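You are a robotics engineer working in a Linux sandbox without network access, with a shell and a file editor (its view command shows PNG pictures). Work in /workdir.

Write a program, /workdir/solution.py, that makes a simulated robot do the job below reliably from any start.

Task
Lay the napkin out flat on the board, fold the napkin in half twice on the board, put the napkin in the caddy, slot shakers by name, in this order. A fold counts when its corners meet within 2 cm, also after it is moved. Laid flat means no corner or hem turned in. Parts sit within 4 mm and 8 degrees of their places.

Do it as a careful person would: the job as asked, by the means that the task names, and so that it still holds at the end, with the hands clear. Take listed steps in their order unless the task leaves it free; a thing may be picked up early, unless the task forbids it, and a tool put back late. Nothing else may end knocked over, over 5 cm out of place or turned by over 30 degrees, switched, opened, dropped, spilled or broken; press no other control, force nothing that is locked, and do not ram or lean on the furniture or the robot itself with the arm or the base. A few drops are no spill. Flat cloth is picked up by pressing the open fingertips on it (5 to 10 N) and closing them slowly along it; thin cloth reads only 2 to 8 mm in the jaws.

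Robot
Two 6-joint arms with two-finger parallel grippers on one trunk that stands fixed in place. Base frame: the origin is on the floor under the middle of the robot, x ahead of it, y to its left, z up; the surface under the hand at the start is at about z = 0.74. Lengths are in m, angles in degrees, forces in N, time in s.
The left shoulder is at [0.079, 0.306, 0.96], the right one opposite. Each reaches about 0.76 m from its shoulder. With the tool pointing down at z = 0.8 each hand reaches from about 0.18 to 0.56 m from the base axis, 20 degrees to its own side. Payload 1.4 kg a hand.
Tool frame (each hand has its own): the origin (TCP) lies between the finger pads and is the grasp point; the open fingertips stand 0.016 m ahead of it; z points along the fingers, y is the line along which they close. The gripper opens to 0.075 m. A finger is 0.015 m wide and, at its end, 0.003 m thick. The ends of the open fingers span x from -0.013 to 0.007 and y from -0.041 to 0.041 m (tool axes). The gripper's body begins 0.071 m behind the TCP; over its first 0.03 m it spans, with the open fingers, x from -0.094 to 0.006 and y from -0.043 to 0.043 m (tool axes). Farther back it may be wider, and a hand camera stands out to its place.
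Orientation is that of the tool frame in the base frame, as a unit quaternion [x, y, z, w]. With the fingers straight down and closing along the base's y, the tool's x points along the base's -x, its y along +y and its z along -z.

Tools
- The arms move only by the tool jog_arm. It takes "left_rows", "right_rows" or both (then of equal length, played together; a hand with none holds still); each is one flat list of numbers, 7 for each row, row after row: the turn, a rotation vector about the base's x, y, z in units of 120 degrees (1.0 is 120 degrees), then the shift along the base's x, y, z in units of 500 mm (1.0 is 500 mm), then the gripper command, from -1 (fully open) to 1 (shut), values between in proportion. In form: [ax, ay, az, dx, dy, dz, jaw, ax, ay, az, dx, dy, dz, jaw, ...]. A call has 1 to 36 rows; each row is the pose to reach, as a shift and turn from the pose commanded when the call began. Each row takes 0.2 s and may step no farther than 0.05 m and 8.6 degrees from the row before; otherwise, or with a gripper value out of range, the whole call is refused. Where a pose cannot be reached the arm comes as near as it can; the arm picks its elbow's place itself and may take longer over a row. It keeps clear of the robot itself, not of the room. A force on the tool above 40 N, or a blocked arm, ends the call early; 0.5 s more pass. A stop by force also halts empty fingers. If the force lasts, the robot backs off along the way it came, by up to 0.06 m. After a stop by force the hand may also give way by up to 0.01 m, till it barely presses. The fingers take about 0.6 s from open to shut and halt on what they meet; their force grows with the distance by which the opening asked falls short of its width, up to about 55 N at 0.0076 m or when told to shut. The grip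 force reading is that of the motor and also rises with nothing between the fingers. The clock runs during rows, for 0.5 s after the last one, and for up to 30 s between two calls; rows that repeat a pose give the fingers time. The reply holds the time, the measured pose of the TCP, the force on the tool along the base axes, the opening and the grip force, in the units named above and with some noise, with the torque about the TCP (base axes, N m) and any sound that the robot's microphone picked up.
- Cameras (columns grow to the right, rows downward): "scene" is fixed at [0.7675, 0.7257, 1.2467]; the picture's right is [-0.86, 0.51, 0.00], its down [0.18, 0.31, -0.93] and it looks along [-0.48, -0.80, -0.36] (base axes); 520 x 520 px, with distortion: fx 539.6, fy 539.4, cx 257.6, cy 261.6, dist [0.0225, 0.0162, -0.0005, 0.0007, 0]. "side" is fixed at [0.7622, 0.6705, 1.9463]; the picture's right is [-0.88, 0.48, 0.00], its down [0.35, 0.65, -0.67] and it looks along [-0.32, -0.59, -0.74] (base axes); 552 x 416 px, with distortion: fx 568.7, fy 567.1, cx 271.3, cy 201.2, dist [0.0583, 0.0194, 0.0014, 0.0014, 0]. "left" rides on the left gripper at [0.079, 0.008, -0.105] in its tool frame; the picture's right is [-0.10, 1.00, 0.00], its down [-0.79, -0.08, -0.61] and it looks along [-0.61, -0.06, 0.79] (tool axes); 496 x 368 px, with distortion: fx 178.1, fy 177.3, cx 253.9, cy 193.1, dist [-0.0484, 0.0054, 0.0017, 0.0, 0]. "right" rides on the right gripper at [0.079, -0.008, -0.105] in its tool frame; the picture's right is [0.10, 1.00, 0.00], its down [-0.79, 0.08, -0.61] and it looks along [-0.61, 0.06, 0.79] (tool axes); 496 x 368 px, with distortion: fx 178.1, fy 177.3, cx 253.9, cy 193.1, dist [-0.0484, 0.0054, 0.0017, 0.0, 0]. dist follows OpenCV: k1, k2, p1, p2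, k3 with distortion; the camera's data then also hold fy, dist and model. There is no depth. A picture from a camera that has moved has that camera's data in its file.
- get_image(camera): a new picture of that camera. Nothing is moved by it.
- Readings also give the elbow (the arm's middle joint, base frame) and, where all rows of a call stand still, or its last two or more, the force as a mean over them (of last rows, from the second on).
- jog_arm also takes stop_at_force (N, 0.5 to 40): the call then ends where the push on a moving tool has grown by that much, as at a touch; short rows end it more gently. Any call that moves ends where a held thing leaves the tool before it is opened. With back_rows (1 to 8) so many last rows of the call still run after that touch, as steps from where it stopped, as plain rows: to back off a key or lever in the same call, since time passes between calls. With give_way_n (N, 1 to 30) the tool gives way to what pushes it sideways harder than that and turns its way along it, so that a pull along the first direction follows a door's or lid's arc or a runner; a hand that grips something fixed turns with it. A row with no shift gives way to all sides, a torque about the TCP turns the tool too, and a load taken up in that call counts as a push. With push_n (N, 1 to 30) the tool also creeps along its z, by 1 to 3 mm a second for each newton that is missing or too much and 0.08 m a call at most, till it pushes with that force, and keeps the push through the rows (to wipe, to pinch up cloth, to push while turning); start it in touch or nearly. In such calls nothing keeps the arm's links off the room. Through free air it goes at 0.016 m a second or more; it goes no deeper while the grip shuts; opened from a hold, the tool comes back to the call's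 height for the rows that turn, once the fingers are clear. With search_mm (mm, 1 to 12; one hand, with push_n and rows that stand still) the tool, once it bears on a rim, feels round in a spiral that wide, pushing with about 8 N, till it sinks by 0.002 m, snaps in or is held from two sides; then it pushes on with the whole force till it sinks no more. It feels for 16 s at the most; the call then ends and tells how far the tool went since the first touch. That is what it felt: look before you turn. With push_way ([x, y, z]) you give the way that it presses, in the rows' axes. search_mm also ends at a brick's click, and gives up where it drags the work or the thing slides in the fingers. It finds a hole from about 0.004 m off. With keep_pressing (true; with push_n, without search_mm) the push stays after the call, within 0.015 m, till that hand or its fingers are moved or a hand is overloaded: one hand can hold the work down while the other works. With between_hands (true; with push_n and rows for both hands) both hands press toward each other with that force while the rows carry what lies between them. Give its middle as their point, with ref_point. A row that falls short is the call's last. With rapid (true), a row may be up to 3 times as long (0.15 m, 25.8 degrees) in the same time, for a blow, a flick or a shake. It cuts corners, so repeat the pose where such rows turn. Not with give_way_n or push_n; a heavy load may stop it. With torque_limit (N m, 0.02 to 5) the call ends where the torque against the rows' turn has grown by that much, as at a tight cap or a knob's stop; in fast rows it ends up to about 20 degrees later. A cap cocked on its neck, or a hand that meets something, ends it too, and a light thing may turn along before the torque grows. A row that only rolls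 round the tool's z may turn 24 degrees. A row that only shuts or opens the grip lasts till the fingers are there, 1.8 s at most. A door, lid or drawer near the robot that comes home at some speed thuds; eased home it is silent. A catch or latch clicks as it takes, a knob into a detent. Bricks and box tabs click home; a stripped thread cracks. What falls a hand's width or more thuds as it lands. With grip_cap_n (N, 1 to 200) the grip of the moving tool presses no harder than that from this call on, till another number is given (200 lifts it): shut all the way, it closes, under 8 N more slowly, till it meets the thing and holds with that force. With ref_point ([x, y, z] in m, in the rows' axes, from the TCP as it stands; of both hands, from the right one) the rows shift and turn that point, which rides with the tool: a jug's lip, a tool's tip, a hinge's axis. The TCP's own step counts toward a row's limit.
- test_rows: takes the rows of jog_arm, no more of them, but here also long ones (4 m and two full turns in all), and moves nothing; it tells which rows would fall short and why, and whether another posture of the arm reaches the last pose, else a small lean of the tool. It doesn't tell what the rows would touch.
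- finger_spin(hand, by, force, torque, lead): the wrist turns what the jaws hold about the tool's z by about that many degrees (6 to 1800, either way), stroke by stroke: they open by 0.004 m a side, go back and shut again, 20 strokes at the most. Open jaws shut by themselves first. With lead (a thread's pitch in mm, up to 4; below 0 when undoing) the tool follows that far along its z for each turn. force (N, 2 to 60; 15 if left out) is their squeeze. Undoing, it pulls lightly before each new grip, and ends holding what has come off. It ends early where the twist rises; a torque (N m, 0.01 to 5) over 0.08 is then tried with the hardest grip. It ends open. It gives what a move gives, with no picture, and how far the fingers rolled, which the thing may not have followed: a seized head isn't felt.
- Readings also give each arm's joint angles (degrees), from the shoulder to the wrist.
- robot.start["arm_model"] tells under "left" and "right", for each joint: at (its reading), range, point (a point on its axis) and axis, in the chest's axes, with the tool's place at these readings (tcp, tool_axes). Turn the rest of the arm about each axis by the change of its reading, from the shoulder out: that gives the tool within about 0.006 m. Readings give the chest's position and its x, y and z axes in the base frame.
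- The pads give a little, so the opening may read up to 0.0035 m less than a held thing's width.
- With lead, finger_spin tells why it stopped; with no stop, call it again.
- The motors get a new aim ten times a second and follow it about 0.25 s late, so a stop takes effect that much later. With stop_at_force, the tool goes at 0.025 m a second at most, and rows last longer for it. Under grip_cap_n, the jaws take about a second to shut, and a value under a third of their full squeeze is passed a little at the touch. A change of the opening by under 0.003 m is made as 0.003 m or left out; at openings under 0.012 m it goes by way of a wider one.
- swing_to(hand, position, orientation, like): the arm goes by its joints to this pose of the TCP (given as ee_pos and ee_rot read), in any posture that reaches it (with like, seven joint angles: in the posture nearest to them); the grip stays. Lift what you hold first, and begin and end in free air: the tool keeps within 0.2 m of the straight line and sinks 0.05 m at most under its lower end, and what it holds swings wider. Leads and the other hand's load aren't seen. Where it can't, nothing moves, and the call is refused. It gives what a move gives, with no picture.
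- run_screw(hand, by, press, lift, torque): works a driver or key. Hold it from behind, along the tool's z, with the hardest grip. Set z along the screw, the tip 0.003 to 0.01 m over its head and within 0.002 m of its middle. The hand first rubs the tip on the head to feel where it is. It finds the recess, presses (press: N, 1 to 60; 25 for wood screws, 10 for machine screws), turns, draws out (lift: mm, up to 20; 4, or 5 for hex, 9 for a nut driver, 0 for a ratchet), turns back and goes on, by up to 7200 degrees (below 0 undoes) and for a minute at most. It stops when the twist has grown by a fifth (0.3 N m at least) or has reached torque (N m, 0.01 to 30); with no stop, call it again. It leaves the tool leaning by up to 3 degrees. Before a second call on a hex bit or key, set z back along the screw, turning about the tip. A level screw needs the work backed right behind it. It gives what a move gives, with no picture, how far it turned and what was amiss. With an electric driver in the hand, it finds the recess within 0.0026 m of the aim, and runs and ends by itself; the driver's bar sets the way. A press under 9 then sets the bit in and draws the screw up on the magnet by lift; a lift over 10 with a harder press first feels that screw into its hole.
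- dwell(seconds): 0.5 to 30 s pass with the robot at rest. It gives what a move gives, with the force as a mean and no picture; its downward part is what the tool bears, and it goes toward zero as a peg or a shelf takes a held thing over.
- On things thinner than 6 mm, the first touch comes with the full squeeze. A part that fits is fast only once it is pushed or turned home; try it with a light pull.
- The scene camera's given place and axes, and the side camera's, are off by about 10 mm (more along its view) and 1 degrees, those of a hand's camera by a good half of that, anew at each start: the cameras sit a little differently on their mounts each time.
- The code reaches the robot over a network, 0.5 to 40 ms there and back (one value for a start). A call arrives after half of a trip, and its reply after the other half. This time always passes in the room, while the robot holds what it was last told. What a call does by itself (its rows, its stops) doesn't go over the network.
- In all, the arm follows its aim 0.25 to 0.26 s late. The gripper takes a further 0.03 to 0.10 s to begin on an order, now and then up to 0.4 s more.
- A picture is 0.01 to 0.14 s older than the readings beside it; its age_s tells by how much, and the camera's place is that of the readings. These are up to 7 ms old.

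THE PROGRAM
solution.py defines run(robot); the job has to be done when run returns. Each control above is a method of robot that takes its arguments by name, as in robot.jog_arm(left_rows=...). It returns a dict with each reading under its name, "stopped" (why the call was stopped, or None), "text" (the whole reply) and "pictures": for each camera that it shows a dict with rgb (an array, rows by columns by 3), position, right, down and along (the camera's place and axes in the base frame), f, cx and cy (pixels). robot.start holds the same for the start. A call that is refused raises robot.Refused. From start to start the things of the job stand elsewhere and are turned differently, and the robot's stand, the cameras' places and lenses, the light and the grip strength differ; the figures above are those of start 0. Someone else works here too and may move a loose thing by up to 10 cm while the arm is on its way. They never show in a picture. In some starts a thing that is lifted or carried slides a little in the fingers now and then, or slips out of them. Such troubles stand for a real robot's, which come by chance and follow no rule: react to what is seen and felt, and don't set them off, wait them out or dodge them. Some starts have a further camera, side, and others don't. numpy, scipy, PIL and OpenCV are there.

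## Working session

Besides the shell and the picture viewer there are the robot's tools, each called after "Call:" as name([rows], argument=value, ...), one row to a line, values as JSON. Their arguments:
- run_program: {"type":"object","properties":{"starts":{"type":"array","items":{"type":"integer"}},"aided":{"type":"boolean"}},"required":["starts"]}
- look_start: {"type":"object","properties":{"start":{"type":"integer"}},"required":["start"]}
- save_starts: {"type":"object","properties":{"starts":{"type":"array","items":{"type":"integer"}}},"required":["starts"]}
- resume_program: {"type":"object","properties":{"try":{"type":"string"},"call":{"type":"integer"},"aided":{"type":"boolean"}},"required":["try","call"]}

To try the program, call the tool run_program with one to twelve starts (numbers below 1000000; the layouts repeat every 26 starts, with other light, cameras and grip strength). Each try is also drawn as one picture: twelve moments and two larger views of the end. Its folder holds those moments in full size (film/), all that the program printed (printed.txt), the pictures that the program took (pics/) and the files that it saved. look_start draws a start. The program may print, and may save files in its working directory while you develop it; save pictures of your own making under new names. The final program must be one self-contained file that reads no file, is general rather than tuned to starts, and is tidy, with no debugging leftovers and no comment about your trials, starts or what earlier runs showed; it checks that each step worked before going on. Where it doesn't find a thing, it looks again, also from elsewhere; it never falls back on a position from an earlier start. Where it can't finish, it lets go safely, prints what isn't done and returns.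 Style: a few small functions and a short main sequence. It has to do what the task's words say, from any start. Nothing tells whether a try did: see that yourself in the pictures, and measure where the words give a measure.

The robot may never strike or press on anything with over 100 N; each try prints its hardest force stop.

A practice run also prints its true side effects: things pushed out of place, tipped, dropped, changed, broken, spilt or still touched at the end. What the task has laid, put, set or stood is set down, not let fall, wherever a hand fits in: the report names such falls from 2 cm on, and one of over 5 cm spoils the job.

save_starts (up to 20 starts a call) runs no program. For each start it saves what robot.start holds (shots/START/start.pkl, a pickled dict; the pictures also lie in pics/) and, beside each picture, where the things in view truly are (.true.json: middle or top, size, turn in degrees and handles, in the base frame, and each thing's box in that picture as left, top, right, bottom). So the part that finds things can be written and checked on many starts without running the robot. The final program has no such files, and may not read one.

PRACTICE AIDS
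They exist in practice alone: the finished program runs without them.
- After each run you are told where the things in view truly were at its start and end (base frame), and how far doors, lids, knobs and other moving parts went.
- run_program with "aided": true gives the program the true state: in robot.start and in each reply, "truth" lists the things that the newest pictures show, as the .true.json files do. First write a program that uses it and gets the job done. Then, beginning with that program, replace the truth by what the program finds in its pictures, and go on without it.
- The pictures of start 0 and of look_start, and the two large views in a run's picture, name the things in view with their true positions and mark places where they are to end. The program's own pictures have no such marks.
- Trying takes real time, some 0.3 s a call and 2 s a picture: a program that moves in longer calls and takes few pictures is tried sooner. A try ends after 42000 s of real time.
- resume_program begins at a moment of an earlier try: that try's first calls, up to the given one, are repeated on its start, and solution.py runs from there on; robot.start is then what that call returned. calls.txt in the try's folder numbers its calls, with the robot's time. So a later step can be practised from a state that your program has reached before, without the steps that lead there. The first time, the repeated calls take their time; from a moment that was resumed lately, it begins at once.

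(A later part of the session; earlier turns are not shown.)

View /workdir/tmp/m.png

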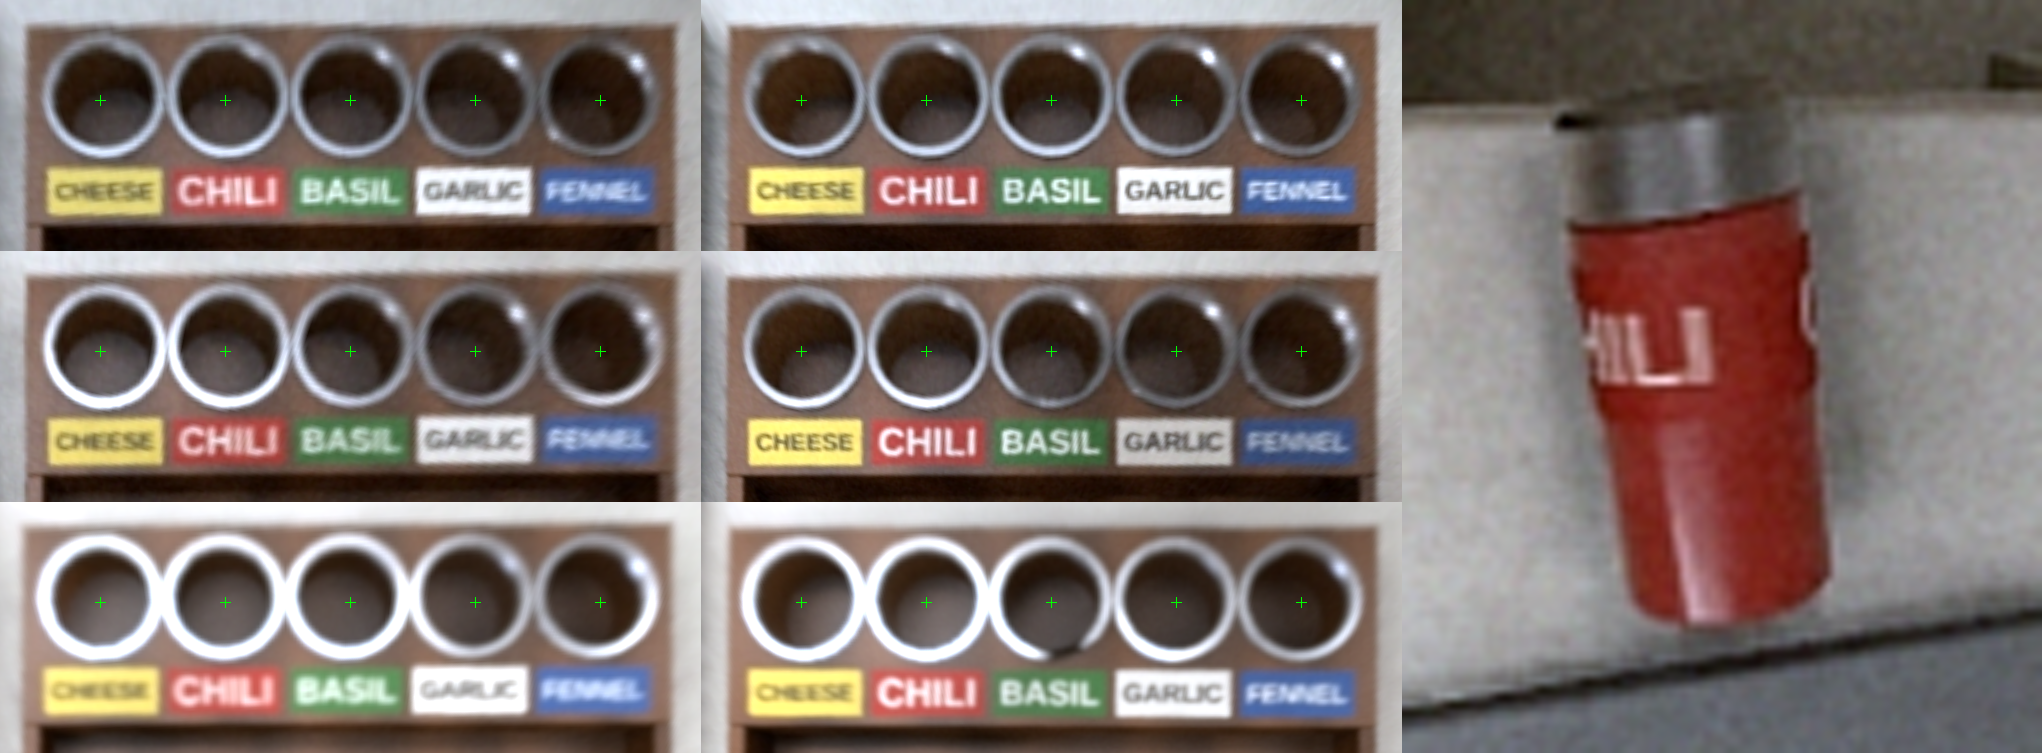

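```bash
cd /workdir; ls parts exp; wc -l parts/*; cat parts/10_geometry.py parts/20_view.py
```

```text
exp:
base.py
cloth.py
common.py
e1.py
e10.py
e11.py
e12.py
e13.py
e14.py
e15.py
e16.py
e17.py
e18.py
e19.py
e2.py
e20.py
e21.py
e3.py
e4.py
e5.py
e6.py
e7.py
e8.py
e9.py
f1.py
f2.py
f3.py
f4.py
f5.py
f6.py
f7.py
g1.py
g2.py
g3.py
g4.py
g5.py
h1.py
p1.py
p2.py
p3.py
q1.py
wrap.py

parts:
10_geometry.py
20_view.py
30_world.py
40_rig.py
50_napkin_sight.py
60_cloth.py
  138 parts/10_geometry.py
  213 parts/20_view.py
   96 parts/30_world.py
  228 parts/40_rig.py
  102 parts/50_napkin_sight.py
  227 parts/60_cloth.py
 1004 total
"""Lay a napkin flat, fold it twice, put it in the caddy and slot the shakers by name."""
import cv2
import numpy as np
from scipy import ndimage
from scipy.spatial.transform import Rotation

HANDS = ("left", "right")
AHEAD, LEFT, UP = np.eye(3)
TABLE_Z = 0.74
BOARD_SIZE = np.array([0.38, 0.40, 0.022])
CADDY_SIZE = np.array([0.33, 0.26, 0.03])
COMPARTMENT_MIDDLE = np.array([-0.036, 0.0, 0.006])
NAPKIN_SIDE = 0.318
CORNER_SIGNS = np.array([[1, 1, 0], [-1, 1, 0], [-1, -1, 0], [1, -1, 0]])      # anticlockwise from the far left
BOARD_Z = TABLE_Z + BOARD_SIZE[2]
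CLEAR_Z = 0.88                                     # fingertips at this height pass over everything
PLATFORM_EDGE = np.array([0.165, 0.0, 0.875])      # the upper front edge of the robot's own platform
FULL_OPENING = 0.075
TIP = np.array([0.0, 0.0, 0.016])                  # between the fingertips, in tool axes
FINGER_POINT = np.array([0.004, 0.039, 0.016])     # the point of an open finger that its camera sees
CAMERA_PLACE = np.array([0.079, 0.0, -0.105])


class Unfinished(Exception):
    """A step could not be done."""


# ---------------------------------------------------------------- geometry

def unit(v):
    v = np.asarray(v, float)
    return v / (np.linalg.norm(v, axis=-1, keepdims=True) + 1e-12)


def at_height(xy, z):
    return np.array([xy[0], xy[1], z])


def turn(rotvec):
    return cv2.Rodrigues(np.asarray(rotvec, float))[0]


def rotvec_of(R):
    return Rotation.from_matrix(R).as_rotvec()


def direction(degrees):
    return np.array([np.cos(np.radians(degrees)), np.sin(np.radians(degrees)), 0.0])


def heading_of(v):
    return np.degrees(np.arctan2(v[1], v[0]))


def wrap(degrees, period=360):
    return (degrees + period / 2) % period - period / 2


def pose(position, R=None):
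    T = np.eye(4)
    T[:3, 3] = position
    if R is not None:
        T[:3, :3] = R
    return T


def apply(T, points):
    return np.asarray(points, float) @ T[:3, :3].T + T[:3, 3]


def shifted(T, step):
    return pose(T[:3, 3] + step, T[:3, :3])


def nudged(T, twist):
    return pose(T[:3, 3] + twist[:3], turn(twist[3:]) @ T[:3, :3])


def leaned(T, rotvec):
    """The tool turned about its fingertips."""
    R = turn(rotvec) @ T[:3, :3]
    return pose(apply(T, TIP) - R @ TIP, R)


def tool_pose(point, heading, tilt=0.0, held=TIP):
    """The tool with its point `held` at `point`, its fingers leaning by `tilt` toward `heading`."""
    R = turn(np.radians(heading) * UP) @ turn([0, -np.radians(tilt), 0]) @ np.diag([-1.0, 1.0, -1.0])
    return pose(point - R @ held, R)


class Arm:
    """The kinematics of one arm, with the errors by which it differs from its readings."""

    JOINTS = [0, 1, 3, 4, 5, 6]
    # Spread of: joint offsets, sag of three joints, shift and lean of the base, shift and turn of the camera.
    ERROR_SPREAD = np.r_[np.radians([1, 1, 1, 2, 2, 2.5]), [0.02, 0.02, 0.05], [0.006] * 3, [0.008, 0.015],
                         [0.006, 0.006, 0.015], [0.012] * 3]

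    def __init__(self, model, chest):
        self.home = np.radians(model["at"])[self.JOINTS]
        self.limits = np.radians(model["range"])[self.JOINTS]
        self.limits[2, 0] = np.radians(33)          # a straighter elbow makes the arm unsteady
        self.points = np.array(model["point"])[self.JOINTS] + chest
        self.axes = unit(np.array(model["axis"])[self.JOINTS])
        self.tool = pose(np.add(model["tcp"], chest), Rotation.from_matrix(np.transpose(model["tool_axes"])).as_matrix())
        self.base = self.points[0]

    def chain(self, q):
        T, points, axes = np.eye(4), [], []
        for point, axis, angle in zip(self.points, self.axes, q - self.home):
            points.append(apply(T, point))
            axes.append(T[:3, :3] @ axis)
            R = turn(axis * angle)
            T = T @ pose(point - R @ point, R)
        return T @ self.tool, np.array(points), np.array(axes)

    def correction(self, q, errors):
        """The transform from the tool's pose as read to its true pose."""
        read, points, axes = self.chain(q)
        lever = ((points[5] + 0.05 * read[:3, 2] - points[1:4]) * np.cross(axes[1:4], UP)).sum(1)
        true = self.chain(q + errors[:6] + np.r_[0, errors[6:9] * lever, 0, 0])[0]
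        R = turn([errors[12], errors[13], 0])
        return pose(self.base - R @ self.base + errors[9:12], R) @ true @ np.linalg.inv(read)

    def solve(self, target, margin=0.03):
        """Joint angles for a pose, and by how far (m) they miss it."""
        offset = target[:3, 3] - self.base
        q = np.array([np.arctan2(offset[1], offset[0]) * self.axes[0, 2], 0.4, 1.4, 1.0, 1.57, 0.0])
        for _ in range(30):
            T, points, axes = self.chain(q)
            error = np.r_[target[:3, 3] - T[:3, 3], 0.2 * rotvec_of(target[:3, :3] @ T[:3, :3].T)]
            jacobian = np.vstack([np.cross(axes, T[:3, 3] - points).T, 0.2 * axes.T])
            step = np.linalg.solve(jacobian.T @ jacobian + 2e-4 * np.eye(6), jacobian.T @ error)
            moved = np.clip(q + step * min(1, 0.6 / (np.abs(step).max() + 1e-9)), *(self.limits + [margin, -margin]).T)
            if np.abs(moved - q).max() < 1e-3:
                break
            q = moved
        return q, np.linalg.norm(error)


# ---------------------------------------------------------------- pictures

def sample(image, uv):
    uv = np.asarray(uv, np.float32)
    flat = uv if uv.ndim == 3 else uv.reshape(-1, 1, 2)
    values = cv2.remap(image, flat, None, cv2.INTER_LINEAR, borderMode=cv2.BORDER_CONSTANT)
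    return values.reshape(uv.shape[:-1] + image.shape[2:])


def tones(rgb):
    """Brightness, and the logs of red over green and of green over blue."""
    logs = np.log(np.maximum(rgb, 0) + 4)
    return rgb.max(-1), logs[..., 0] - logs[..., 1], logs[..., 1] - logs[..., 2]


def is_board(rgb):
    value, red, yellow = tones(rgb)
    return (value > 45) & (yellow > 0.14) & (red > 0.06) & (red < 0.08 + 0.75 * yellow)


def is_caddy(rgb):
    value, red, yellow = tones(rgb)
    return (value > 15) & (red > 0.15) & (yellow > 0.04) & (red > 0.08 + 0.75 * yellow)


def is_check(rgb):
    """The red and pink squares of the napkin."""
    value, red, yellow = tones(rgb)
    return (value > 30) & (red > 0.22) & (yellow < 0.04 + 0.1 * red)


def is_table(rgb):
    value, red, yellow = tones(rgb)
    return (value > 55) & (np.abs(red) < 0.11) & (np.abs(yellow) < 0.14)


class View:
    """A picture and the pose of the camera that took it."""

    def __init__(self, picture):
        self.rgb = picture["rgb"].astype(np.float32)
        self.focal = np.array([picture["f"], picture.get("fy", picture["f"])])
        self.centre = np.array([picture["cx"], picture["cy"]])
        self.dist = np.array(picture.get("dist", np.zeros(5)), float)
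        axes = np.transpose([picture["right"], picture["down"], picture["along"]])
        self.pose = pose(picture["position"], Rotation.from_matrix(axes).as_matrix())
        self.free = np.ones(self.rgb.shape[:2], np.float32)

    @property
    def place(self):
        return self.pose[:3, 3]

    def project(self, points, T=None):
        T = self.pose if T is None else T
        local = (np.asarray(points) - T[:3, 3]) @ T[:3, :3]
        x, y = np.moveaxis(local[..., :2] / np.maximum(local[..., 2:], 1e-3), -1, 0)
        k1, k2, p1, p2, k3 = self.dist
        r = np.minimum(x * x + y * y, 5)
        scale = 1 + r * (k1 + r * (k2 + r * k3))
        bent = [x * scale + 2 * p1 * x * y + p2 * (r + 2 * x * x), y * scale + p1 * (r + 2 * y * y) + 2 * p2 * x * y]
        return np.stack(bent, -1) * self.focal + self.centre

    def rays(self, uv):
        flat = ((np.asarray(uv, float) - self.centre) / self.focal).reshape(-1, 1, 2)
        flat = cv2.undistortPointsIter(flat, np.eye(3), self.dist, None, None, (3, 30, 1e-9)).reshape(-1, 2)
        return np.c_[flat, np.ones(len(flat))] @ self.pose[:3, :3].T

    def on_plane(self, uv, z):
        rays = self.rays(uv)
        return self.place + rays * ((z - self.place[2]) / rays[:, 2:])

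    def colours(self, points):
        """The colour at each point, and whether the point is in free view."""
        uv = self.project(points)
        return sample(self.rgb, uv), (sample(self.free, uv) > 0.99) & self.faces(points)

    def faces(self, points):
        """Whether the points lie in front of the camera and clear of the robot's platform."""
        rays = np.asarray(points) - self.place
        passing = self.place[0] + rays[..., 0] * np.clip((PLATFORM_EDGE[2] - self.place[2]) / rays[..., 2], 0, 1)
        return (rays @ self.pose[:3, 2] > 0.03) & (passing > PLATFORM_EDGE[0])

    def hide(self, points, margin=3):
        """Marks the hull of these points as covered."""
        hull = cv2.convexHull(np.clip(self.project(points), -2000, 2000).astype(np.int32))
        cv2.fillConvexPoly(self.free, hull, 0)
        cv2.polylines(self.free, [hull], True, 0, 2 * margin)

    def hide_gripper(self, tool, opening, margin=3):
        for side in (-1, 1):
            inner = opening / 2
            tip = [[x, side * (inner + y), 0.016] for x in (-0.013, 0.006) for y in (0, 0.003)]
            root = [[x, side * (inner + y), -0.071] for x in (-0.094, 0.006) for y in (0, 0.024)]
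            self.hide(apply(tool, tip + root), margin)
        body = [[x, y, z] for x in (-0.094, 0.006) for y in (-0.05, 0.05) for z in (-0.066, -0.13)]
        self.hide(apply(tool, body), margin)


class Grid:
    """A level raster on which pictures are laid out as seen from above; rows run along x, columns along y."""

    def __init__(self, middle, size, step):
        self.step = step
        self.origin = np.asarray(middle[:2]) - np.asarray(size[:2]) / 2
        self.shape = tuple(np.round(np.asarray(size[:2]) / step).astype(int) + 1)
        self.xy = self.place(np.stack(np.indices(self.shape), -1))

    def place(self, cell):
        return self.origin + np.asarray(cell) * self.step

    def cell(self, xy):
        return (np.asarray(xy)[..., :2] - self.origin) / self.step

    def picture(self, view, z):
        return view.colours(np.dstack([self.xy, np.full(self.shape, z)]))

    def peak(self, score):
        return self.place(np.unravel_index(np.argmax(score), self.shape))


def white_of(view):
    """The colour cast of a camera, taken from the pale table top."""
    rgb, seen = Grid((0.5, 0), (0.5, 1.6), 0.01).picture(view, TABLE_Z)
    value, red, yellow = tones(rgb)
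    rgb = rgb[seen & (value < 250) & (np.abs(red - 0.05) < 0.2) & (np.abs(yellow - 0.08) < 0.25)]
    if len(rgb) < 20:
        return np.ones(3, np.float32)
    rgb = rgb[rgb[:, 1] >= np.percentile(rgb[:, 1], 60)]
    return np.median(rgb / rgb[:, 1:2], axis=0).astype(np.float32)


def find_checks(views):
    """The rough middle of the napkin: the place where red and white squares lie thickest together."""
    grid, score = Grid((0.45, 0), (0.8, 1.6), 0.004), 0
    for view in views:
        rgb, seen = grid.picture(view, BOARD_Z + 0.01)
        red, white = (ndimage.uniform_filter(1.0 * (seen & test(rgb)), 8) for test in (is_check, is_table))
        score = score + ndimage.gaussian_filter(red * white, 14)
    return grid.peak(score) if score.max() > 0.02 else None


def find_rectangle(views, belongs, size, near, within):
    """The rough middle of a rectangle of this size and colour that has bare table around it."""
    grid = Grid(near, size[:2] + 2 * within + 0.06, 0.005)
    inside, around = np.zeros(grid.shape), np.zeros(grid.shape)
    for view in views:
        rgb, seen = grid.picture(view, BOARD_Z)
        cloth = ndimage.uniform_filter(1.0 * is_check(rgb), 9) * (belongs is is_board) > 0.1
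        thing, table = belongs(rgb) | cloth, is_table(rgb) & ~cloth
        inside += seen * (1.0 * thing - table)
        around += seen * (1.0 * table - thing)

    def total(image, extra):
        window = np.round((size[:2] + extra) / grid.step).astype(int)
        return ndimage.uniform_filter(image, window, mode="constant") * window.prod()

    score = total(inside, 0) + 2 * (total(around, 0.06) - total(around, 0))
    score[np.linalg.norm(grid.xy - near, axis=-1) > within] = 0
    return grid.peak(score) if score.max() > 0.2 * size[:2].prod() / grid.step ** 2 else None


def box_outline(size, eye, count=36):
    """Points on the outline of a box as seen from `eye`, with their outward and lengthwise directions."""
    rows = []
    for axis, sign in ((0, 1), (0, -1), (1, 1), (1, -1)):
        out, along = sign * np.eye(3)[axis], np.eye(3)[1 - axis]
        middle = out * size[axis] / 2
        middle = middle + UP * (0 if (eye - middle) @ out > 0 else size[2])
        rows += [(middle + s * size[1 - axis] * along, out, along) for s in np.linspace(-0.47, 0.47, count)]
    return np.moveaxis(np.array(rows), 1, 0)


def find_edges(view, points, outward, along, belongs, reach):
    """Seeks the step from a thing's colour to the table's across each outline point."""
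    uv = view.project(points)
    tangent = unit(view.project(points + 1e-3 * along) - uv)
    normal = tangent[:, ::-1] * [-1, 1]
    normal *= np.sign(((view.project(points + 1e-3 * outward) - uv) * normal).sum(1))[:, None]
    steps = np.arange(-reach - 4, reach + 4.1, 0.5)
    line = uv[:, None] + steps[:, None] * normal[:, None]
    rgb = sum(sample(view.rgb, line + k * tangent[:, None]) for k in (-1.5, 0, 1.5)) / 3
    free = sample(view.free, line) > 0.99
    signal = rgb @ ([1, 1, -2] if belongs is is_board else [0, -1, 0])
    drop = -ndimage.gaussian_filter1d(signal, 1.8, axis=1, order=1)
    fits = np.roll(belongs(rgb) & free, 5, 1) & np.roll(is_table(rgb) & free, -5, 1)
    fits &= (drop > 1.5) & (drop >= np.roll(drop, 1, 1)) & (drop >= np.roll(drop, -1, 1))
    fits[:, :8] = fits[:, -8:] = False
    found = fits.any(1) & view.faces(points + 0.005 * outward)
    best = np.where(fits, drop, 0).argmax(1)[found]
    before, peak, after = (drop[found, best + k] for k in (-1, 0, 1))
    offset = steps[best] + 0.25 * (before - after) / (before - 2 * peak + after - 1e-9)
    return found, uv[found] + offset[:, None] * normal[found], normal[found]


def find_fingertip(brightness, near):
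    """The point of the dark finger that stands near this pixel."""
    left, top = np.round(near).astype(int) - [30, 28]
    patch = cv2.GaussianBlur(brightness, (0, 0), 0.6)[top:top + 70, left:left + 60]
    patch = cv2.resize(patch, None, fx=4, fy=4, interpolation=cv2.INTER_CUBIC)
    dark, behind = np.percentile(patch, 4), np.median(patch[:110])
    for _ in range(2):
        labels, count = ndimage.label(patch < (dark + behind) / 2)
        feet = np.bincount(labels[-1], minlength=count + 1)[1:]
        if not feet.any():
            return None
        rows, columns = np.nonzero(labels == 1 + feet.argmax())
        row, column = rows.min(), columns[rows < rows.min() + 8].mean()
        if row < 16 or not 12 < column < 228:
            return None
        behind = np.median(patch[row - 14:row - 8, int(column) - 12:int(column) + 12])
    return np.array([left + column / 4 - 0.375, top + row / 4 - 0.5]) if behind > dark + 40 else None
```

```bash
cd /workdir; cat parts/30_world.py parts/40_rig.py
```

```text
# ---------------------------------------------------------------- calibration

class World:
    """Estimates the arms' errors and the poses of board and caddy together, from the hands' pictures."""

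    PARTS = {"left": slice(0, 20), "right": slice(20, 40), "board": slice(40, 43), "caddy": slice(43, 46)}
    BOXES = {"board": (BOARD_SIZE, is_board), "caddy": (CADDY_SIZE, is_caddy)}
    PLAY = np.r_[[0.001] * 3, [0.003] * 3]          # what the joints' play adds to one picture
    LOST = np.array([0.025, 0.025, 0.06])

    def __init__(self, start):
        self.arms = {hand: Arm(start["arm_model"][hand], start["chest position"]) for hand in HANDS}
        self.state = np.zeros(46)
        self.covariance = np.diag(np.r_[Arm.ERROR_SPREAD, Arm.ERROR_SPREAD, self.LOST, self.LOST] ** 2)

    def reset(self, name, xy):
        part = self.PARTS[name]
        self.state[part] = [xy[0], xy[1], 0]
        self.covariance[part, :] = self.covariance[:, part] = 0
        self.covariance[part, part] = np.diag(self.LOST ** 2)

    def loosen(self):
        """Allows for board and caddy having slid a little."""
        self.covariance[40:, 40:] += np.diag(np.tile([0.003, 0.003, 0.008], 2) ** 2)

    def frame(self, name, state=None):
        """The frame of the board or caddy, at the middle of its underside."""
        x, y, yaw = (self.state if state is None else state)[self.PARTS[name]]
        return pose([x, y, TABLE_Z], turn(yaw * UP))

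    def correction(self, hand, q, state=None):
        return self.arms[hand].correction(q, (self.state if state is None else state)[self.PARTS[hand]])

    def mount(self, hand, state=None):
        """The true camera in the frame of the camera as given."""
        errors = (self.state if state is None else state)[self.PARTS[hand]]
        return pose(errors[14:17], turn(errors[17:20]))

    def update(self, measure, parts, rounds):
        """An iterated Kalman update. `measure(state, round)` gives a residual function of the state and the play."""
        prior = np.r_[self.state, np.zeros(6)]
        information = np.zeros((52, 52))
        information[:46, :46] = np.linalg.inv(self.covariance)
        information[46:, 46:] = np.diag(self.PLAY ** -2.0)
        active = np.r_[tuple(self.PARTS[part] for part in parts) + (slice(46, 52),)]
        state, total = prior.copy(), information
        for scale in rounds:
            residual = measure(state, scale)
            for _ in range(3):
                error = residual(state)
                jacobian = np.zeros((len(error), 52))
                for k in active:
                    jacobian[:, k] = (residual(state + 1e-5 * np.eye(52)[k]) - error) / 1e-5
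                weighted = jacobian.T / (1 + (error / scale) ** 2)
                total = information + weighted @ jacobian
                state -= np.linalg.solve(total, weighted @ error + information @ (state - prior))
        self.state, self.covariance = state[:46], np.linalg.inv(total)[:46, :46]
        return state

    def register(self, hand, view, q, rough=False):
        """Fits a hand's picture to the outlines of board and caddy; returns how many edge points of each were found and in view."""
        given, counts = view.given_pose, {}

        def camera(state):
            return nudged(self.correction(hand, q, state) @ given @ self.mount(hand, state), state[46:])

        def measure(state, scale):
            view.pose, edges = camera(state), {}
            for name, (size, belongs) in self.BOXES.items():
                T = self.frame(name, state)
                points, outward, along = box_outline(size, apply(np.linalg.inv(T), view.place))
                found, uv, normal = find_edges(view, apply(T, points), outward @ T[:3, :3].T, along @ T[:3, :3].T,
                                               belongs, round(6 * scale))
                edges[name] = points[found], uv, normal
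                counts[name] = found.sum(), view.colours(apply(T, points))[1].sum()

            def residual(state):
                T = camera(state)
                return np.concatenate([((view.project(apply(self.frame(name, state), points), T) - uv) * normal).sum(1)
                                       for name, (points, uv, normal) in edges.items()])
            return residual

        view.pose = camera(self.update(measure, (hand, "board", "caddy"), (5, 3, 1.5, 0.5) if rough else (1.5, 0.5)))
        return counts

    def register_fingers(self, hand, view, brightness):
        """Fits the camera's mount to where it sees the open fingertips; returns whether it saw both."""
        points = apply(view.tool_in_camera, [FINGER_POINT * [1, -1, 1], FINGER_POINT])
        seen = [find_fingertip(brightness, uv) for uv in view.project(points, self.mount(hand))]
        if any(tip is None for tip in seen):
            return False
        self.update(lambda *_: lambda state: 2 * (view.project(points, self.mount(hand, state)) - seen).ravel(),
                    (hand,), (100,))
        return True


# ---------------------------------------------------------------- moving and looking

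def between(A, B, share):
    step = rotvec_of(B[:3, :3] @ A[:3, :3].T)
    return nudged(A, share * np.r_[B[:3, 3] - A[:3, 3], step])


def other(hand):
    return HANDS[hand == "left"]


def side_of(hand):
    return 1 if hand == "left" else -1


class Rig:
    """The robot, commanded and read in true poses."""

    def __init__(self, robot):
        self.robot, self.reading = robot, robot.start
        self.world = World(robot.start)
        self.openings = {hand: robot.start[hand + "_finger_gap"] for hand in HANDS}
        self.whites = {name: white_of(View(picture)) for name, picture in robot.start["pictures"].items()}

    def joints(self, hand):
        return np.radians(self.reading[hand + "_joint angles"])[Arm.JOINTS]

    def read_pose(self, hand):
        return pose(self.reading[hand + "_ee_pos"], Rotation.from_quat(self.reading[hand + "_ee_rot"]).as_matrix())

    def tool(self, hand):
        return self.world.correction(hand, self.joints(hand)) @ self.read_pose(hand)

    def tip(self, hand):
        return apply(self.tool(hand), TIP)

    def gap(self, hand):
        return self.reading[hand + "_finger_gap"]

    def bearing(self, hand, point):
        return heading_of(np.subtract(point[:2], self.world.arms[hand].base[:2]))

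    def distance(self, hand, point):
        return np.linalg.norm(np.subtract(point[:2], self.world.arms[hand].base[:2]))

    def as_read(self, hand, target):
        """The reading that belongs to a true pose."""
        return np.linalg.inv(self.world.correction(hand, self.world.arms[hand].solve(target)[0])) @ target

    def reaches(self, hand, target):
        return self.world.arms[hand].solve(self.as_read(hand, target), 0.06)[1] < 0.001

    def eased(self, hand, target):
        """The pose, leaned about the fingertips by as little as brings it within reach and clear of the arm's base."""
        tip = apply(target, TIP)
        outward = direction(self.bearing(hand, tip))
        axis, crowding = np.cross(outward, UP), min((0.21 - self.distance(hand, tip)) / 0.05, 1)
        if crowding > 0 and tip[2] < 0.92:
            return leaned(target, -axis * max(np.radians(24) * crowding + np.arcsin(target[:3, 2] @ outward), 0))
        poses = (leaned(target, axis * lean) for lean in np.radians(np.arange(0, 85, 3)))
        return next((T for T in poses if self.reaches(hand, T)), target)

    def jog(self, steps, **options):
        """Plays rows of (shift and turn, opening) for each hand; returns why they ended early, if they did."""
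        rows = {}
        for hand, hand_steps in steps.items():
            rows[hand + "_rows"] = [float(value) for twist, opening in hand_steps for value in
                                    (*np.degrees(twist[3:]) / 120, *twist[:3] / 0.5, 1 - 2 * min(opening / FULL_OPENING, 1))]
            self.openings[hand] = hand_steps[-1][1]
        self.reading = self.robot.jog_arm(**rows, **options)
        return self.reading["stopped"]

    def go(self, paths, speed=0.2, **options):
        """Moves the hands together through their poses; returns why the move was stopped, if it was."""
        paths = {hand: [self.read_pose(hand)] + [self.as_read(hand, self.eased(hand, T))
                                                 for T in np.reshape(path, (-1, 4, 4))] for hand, path in paths.items()}
        poses = {hand: [] for hand in paths}
        for k in range(1, len(next(iter(paths.values())))):
            legs = {hand: path[k - 1:k + 1] for hand, path in paths.items()}
            count = max(max(np.linalg.norm((B - A)[:3, 3]) / (0.2 * speed),
                            np.linalg.norm(rotvec_of(B[:3, :3] @ A[:3, :3].T)) / 0.135) for A, B in legs.values())
            for hand, (A, B) in legs.items():
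                poses[hand] += [between(A, B, share) for share in np.linspace(0, 1, int(count) + 2)[1:]]
        origins = {hand: path[0] for hand, path in paths.items()}
        while next(iter(poses.values())):
            steps = {}
            for hand, A in origins.items():
                part, poses[hand] = poses[hand][:36], poses[hand][36:]
                steps[hand] = [(np.r_[(T - A)[:3, 3], rotvec_of(T[:3, :3] @ A[:3, :3].T)], self.openings[hand])
                               for T in part]
                origins[hand] = part[-1]
            if self.jog(steps, **options):
                return self.reading["stopped"]
            if "out of reach" in self.reading["text"] and any(
                    np.linalg.norm((self.read_pose(hand) - T)[:3, 3]) > 0.02 for hand, T in origins.items()):
                return "out of reach"
        return None

    def have_room(self, targets):
        """Whether the arms, from where they are, get to these poses without meeting the robot or each other."""
        rows = {}
        for hand, T in targets.items():
            A, B = self.read_pose(hand), self.as_read(hand, T)
            rows[hand + "_rows"] = [*np.degrees(rotvec_of(B[:3, :3] @ A[:3, :3].T)) / 120, *(B - A)[:3, 3] / 0.5, 0.0]
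        return "would meet" not in self.robot.test_rows(**rows)["text"]

    def settle(self, targets, tolerance=0.0015, tries=3):
        """Takes out what the joints' friction leaves of a move."""
        for _ in range(tries):
            off = {hand: T for hand, T in targets.items() if np.linalg.norm((self.tool(hand) - T)[:3, 3]) > tolerance}
            if not off or self.go(off):
                break

    def grip(self, openings, rows=1, wait=0, **options):
        """Changes the openings evenly over so many rows, with the hands at rest."""
        steps = {hand: [(np.zeros(6), value) for value in
                        np.r_[[self.openings[hand]] * wait, np.linspace(self.openings[hand], opening, rows + 1)[1:]]]
                 for hand, opening in openings.items()}
        return self.jog(steps, **options)

    def rise(self, hands, height, speed=0.15):
        """Lifts the fingertips of these hands straight up to this height."""
        low = {hand: height - self.tip(hand)[2] for hand in hands if self.tip(hand)[2] < height - 0.005}
        return low and self.go({hand: shifted(self.tool(hand), step * UP) for hand, step in low.items()}, speed)

    def rest_pose(self, hand):
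        heading = 45 * side_of(hand)
        return tool_pose(at_height(self.world.arms[hand].base + 0.3 * direction(heading), 0.97), heading)

    def travel(self, targets):
        """Takes hands to their poses above all that stands on the table; a hand without one makes way."""
        self.rise(HANDS, CLEAR_Z)
        paths = {}
        for hand in HANDS:
            T = targets.get(hand, self.rest_pose(hand))
            above = self.eased(hand, shifted(T, max(CLEAR_Z - apply(T, TIP)[2], 0) * UP))
            paths[hand] = [self.halfway(hand, above), above, T]
        return self.go(paths)

    def halfway(self, hand, target):
        """The pose halfway to the target, with the wrist turned the way that its joints allow."""
        arm = self.world.arms[hand]
        R = arm.chain((self.joints(hand) + arm.solve(target)[0]) / 2)[0][:3, :3]
        return pose((self.tip(hand) + apply(target, TIP)) / 2 - R @ TIP, R)

    def nearer(self, point):
        return min(HANDS, key=lambda hand: self.distance(hand, point))

    def view_of(self, name, picture):
        view = View(picture)
        view.rgb /= self.whites[name]
        return view

    def picture(self, hand, margin):
        """A picture from a hand's camera, posed as far as the arm's errors are known."""
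        view = self.view_of(hand, self.robot.get_image(camera=hand)["pictures"][hand])
        view.given_pose, view.tool_in_camera = view.pose, np.linalg.inv(view.pose) @ self.read_pose(hand)
        view.pose = view.pose @ self.world.mount(hand)
        view.hide_gripper(self.read_pose(hand), self.gap(hand), margin)
        view.pose = self.world.correction(hand, self.joints(hand)) @ view.pose
        return view

    def look(self, hand, rough=False):
        """A picture from a hand's camera, with its true pose."""
        view = self.picture(hand, 10 if rough else 3)
        view.edge_counts = self.world.register(hand, view, self.joints(hand), rough)
        view.tool = view.pose @ np.linalg.inv(self.world.mount(hand)) @ view.tool_in_camera
        return view

    def viewing_pose(self, hand, point, height, heading):
        """A pose from which the hand's camera sees the point well clear of the fingers."""
        for tilt in range(0, 50, 5):
            for z in (height, height - 0.03):
                T = tool_pose(at_height(point, z), heading, tilt, held=np.zeros(3))
                ray, camera = T[:3, :3] @ unit([-0.25, 0, 0.97]), apply(T, CAMERA_PLACE)
                T = shifted(T, point - camera - ray * (point[2] - camera[2]) / ray[2])
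                T = shifted(T, max(PLATFORM_EDGE[0] + 0.02 - apply(T, CAMERA_PLACE)[0], 0) * AHEAD)
                if self.reaches(hand, T):
                    return T
        return T

    def look_at(self, hand, point, height, heading, rough=False):
        self.travel({hand: self.viewing_pose(hand, point, height, heading)})
        return self.look(hand, rough)


def board_top(rig):
    return shifted(rig.world.frame("board"), BOARD_SIZE[2] * UP)


def compartment(rig):
    return rig.world.frame("caddy") @ pose(COMPARTMENT_MIDDLE)


def place_roughly(rig, views):
    """Finds the board under the napkin and the caddy beside it; returns whether both were found."""
    napkin = find_checks(views)
    board = None if napkin is None else find_rectangle(views, is_board, BOARD_SIZE, napkin, 0.15)
    caddy = None if board is None else find_rectangle(views, is_caddy, CADDY_SIZE, board, 0.55)
    if caddy is not None:
        rig.world.reset("board", board)
        rig.world.reset("caddy", caddy)
    return caddy is not None


def survey(rig):
    """Finds board and caddy, and calibrates both arms on them."""
    views = [rig.view_of(name, picture) for name, picture in rig.robot.start["pictures"].items()]
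    for aim in ((0.42, 0.2), (0.42, -0.2), (0.42, 0.45), (0.42, -0.5), None):
        if place_roughly(rig, views):
            break
        if aim is None:
            raise Unfinished("board and caddy are not to be seen")
        hand = rig.nearer(aim)
        rig.travel({hand: rig.viewing_pose(hand, at_height(aim, BOARD_Z), 1.0, 0)})
        views.append(rig.picture(hand, 10))
    first = rig.nearer(board_top(rig)[:3, 3])
    for hand in (first, other(first)):
        middle = board_top(rig)[:3, 3]
        bearing = rig.bearing(hand, middle)
        rig.travel({hand: rig.viewing_pose(hand, middle, 1.0, 0.7 * bearing)})
        if hand == first:
            place_roughly(rig, [rig.picture(hand, 10)] + views[:1])
        seen = [rig.look(hand, rough=True), rig.look_at(hand, middle, 0.93, bearing / 2 - 35, rough=True)]
        rig.world.register_fingers(hand, seen[0], np.max([view.rgb.max(2) for view in seen], axis=0))
        rig.look_at(hand, middle, 0.95, bearing / 2 + 35)
```

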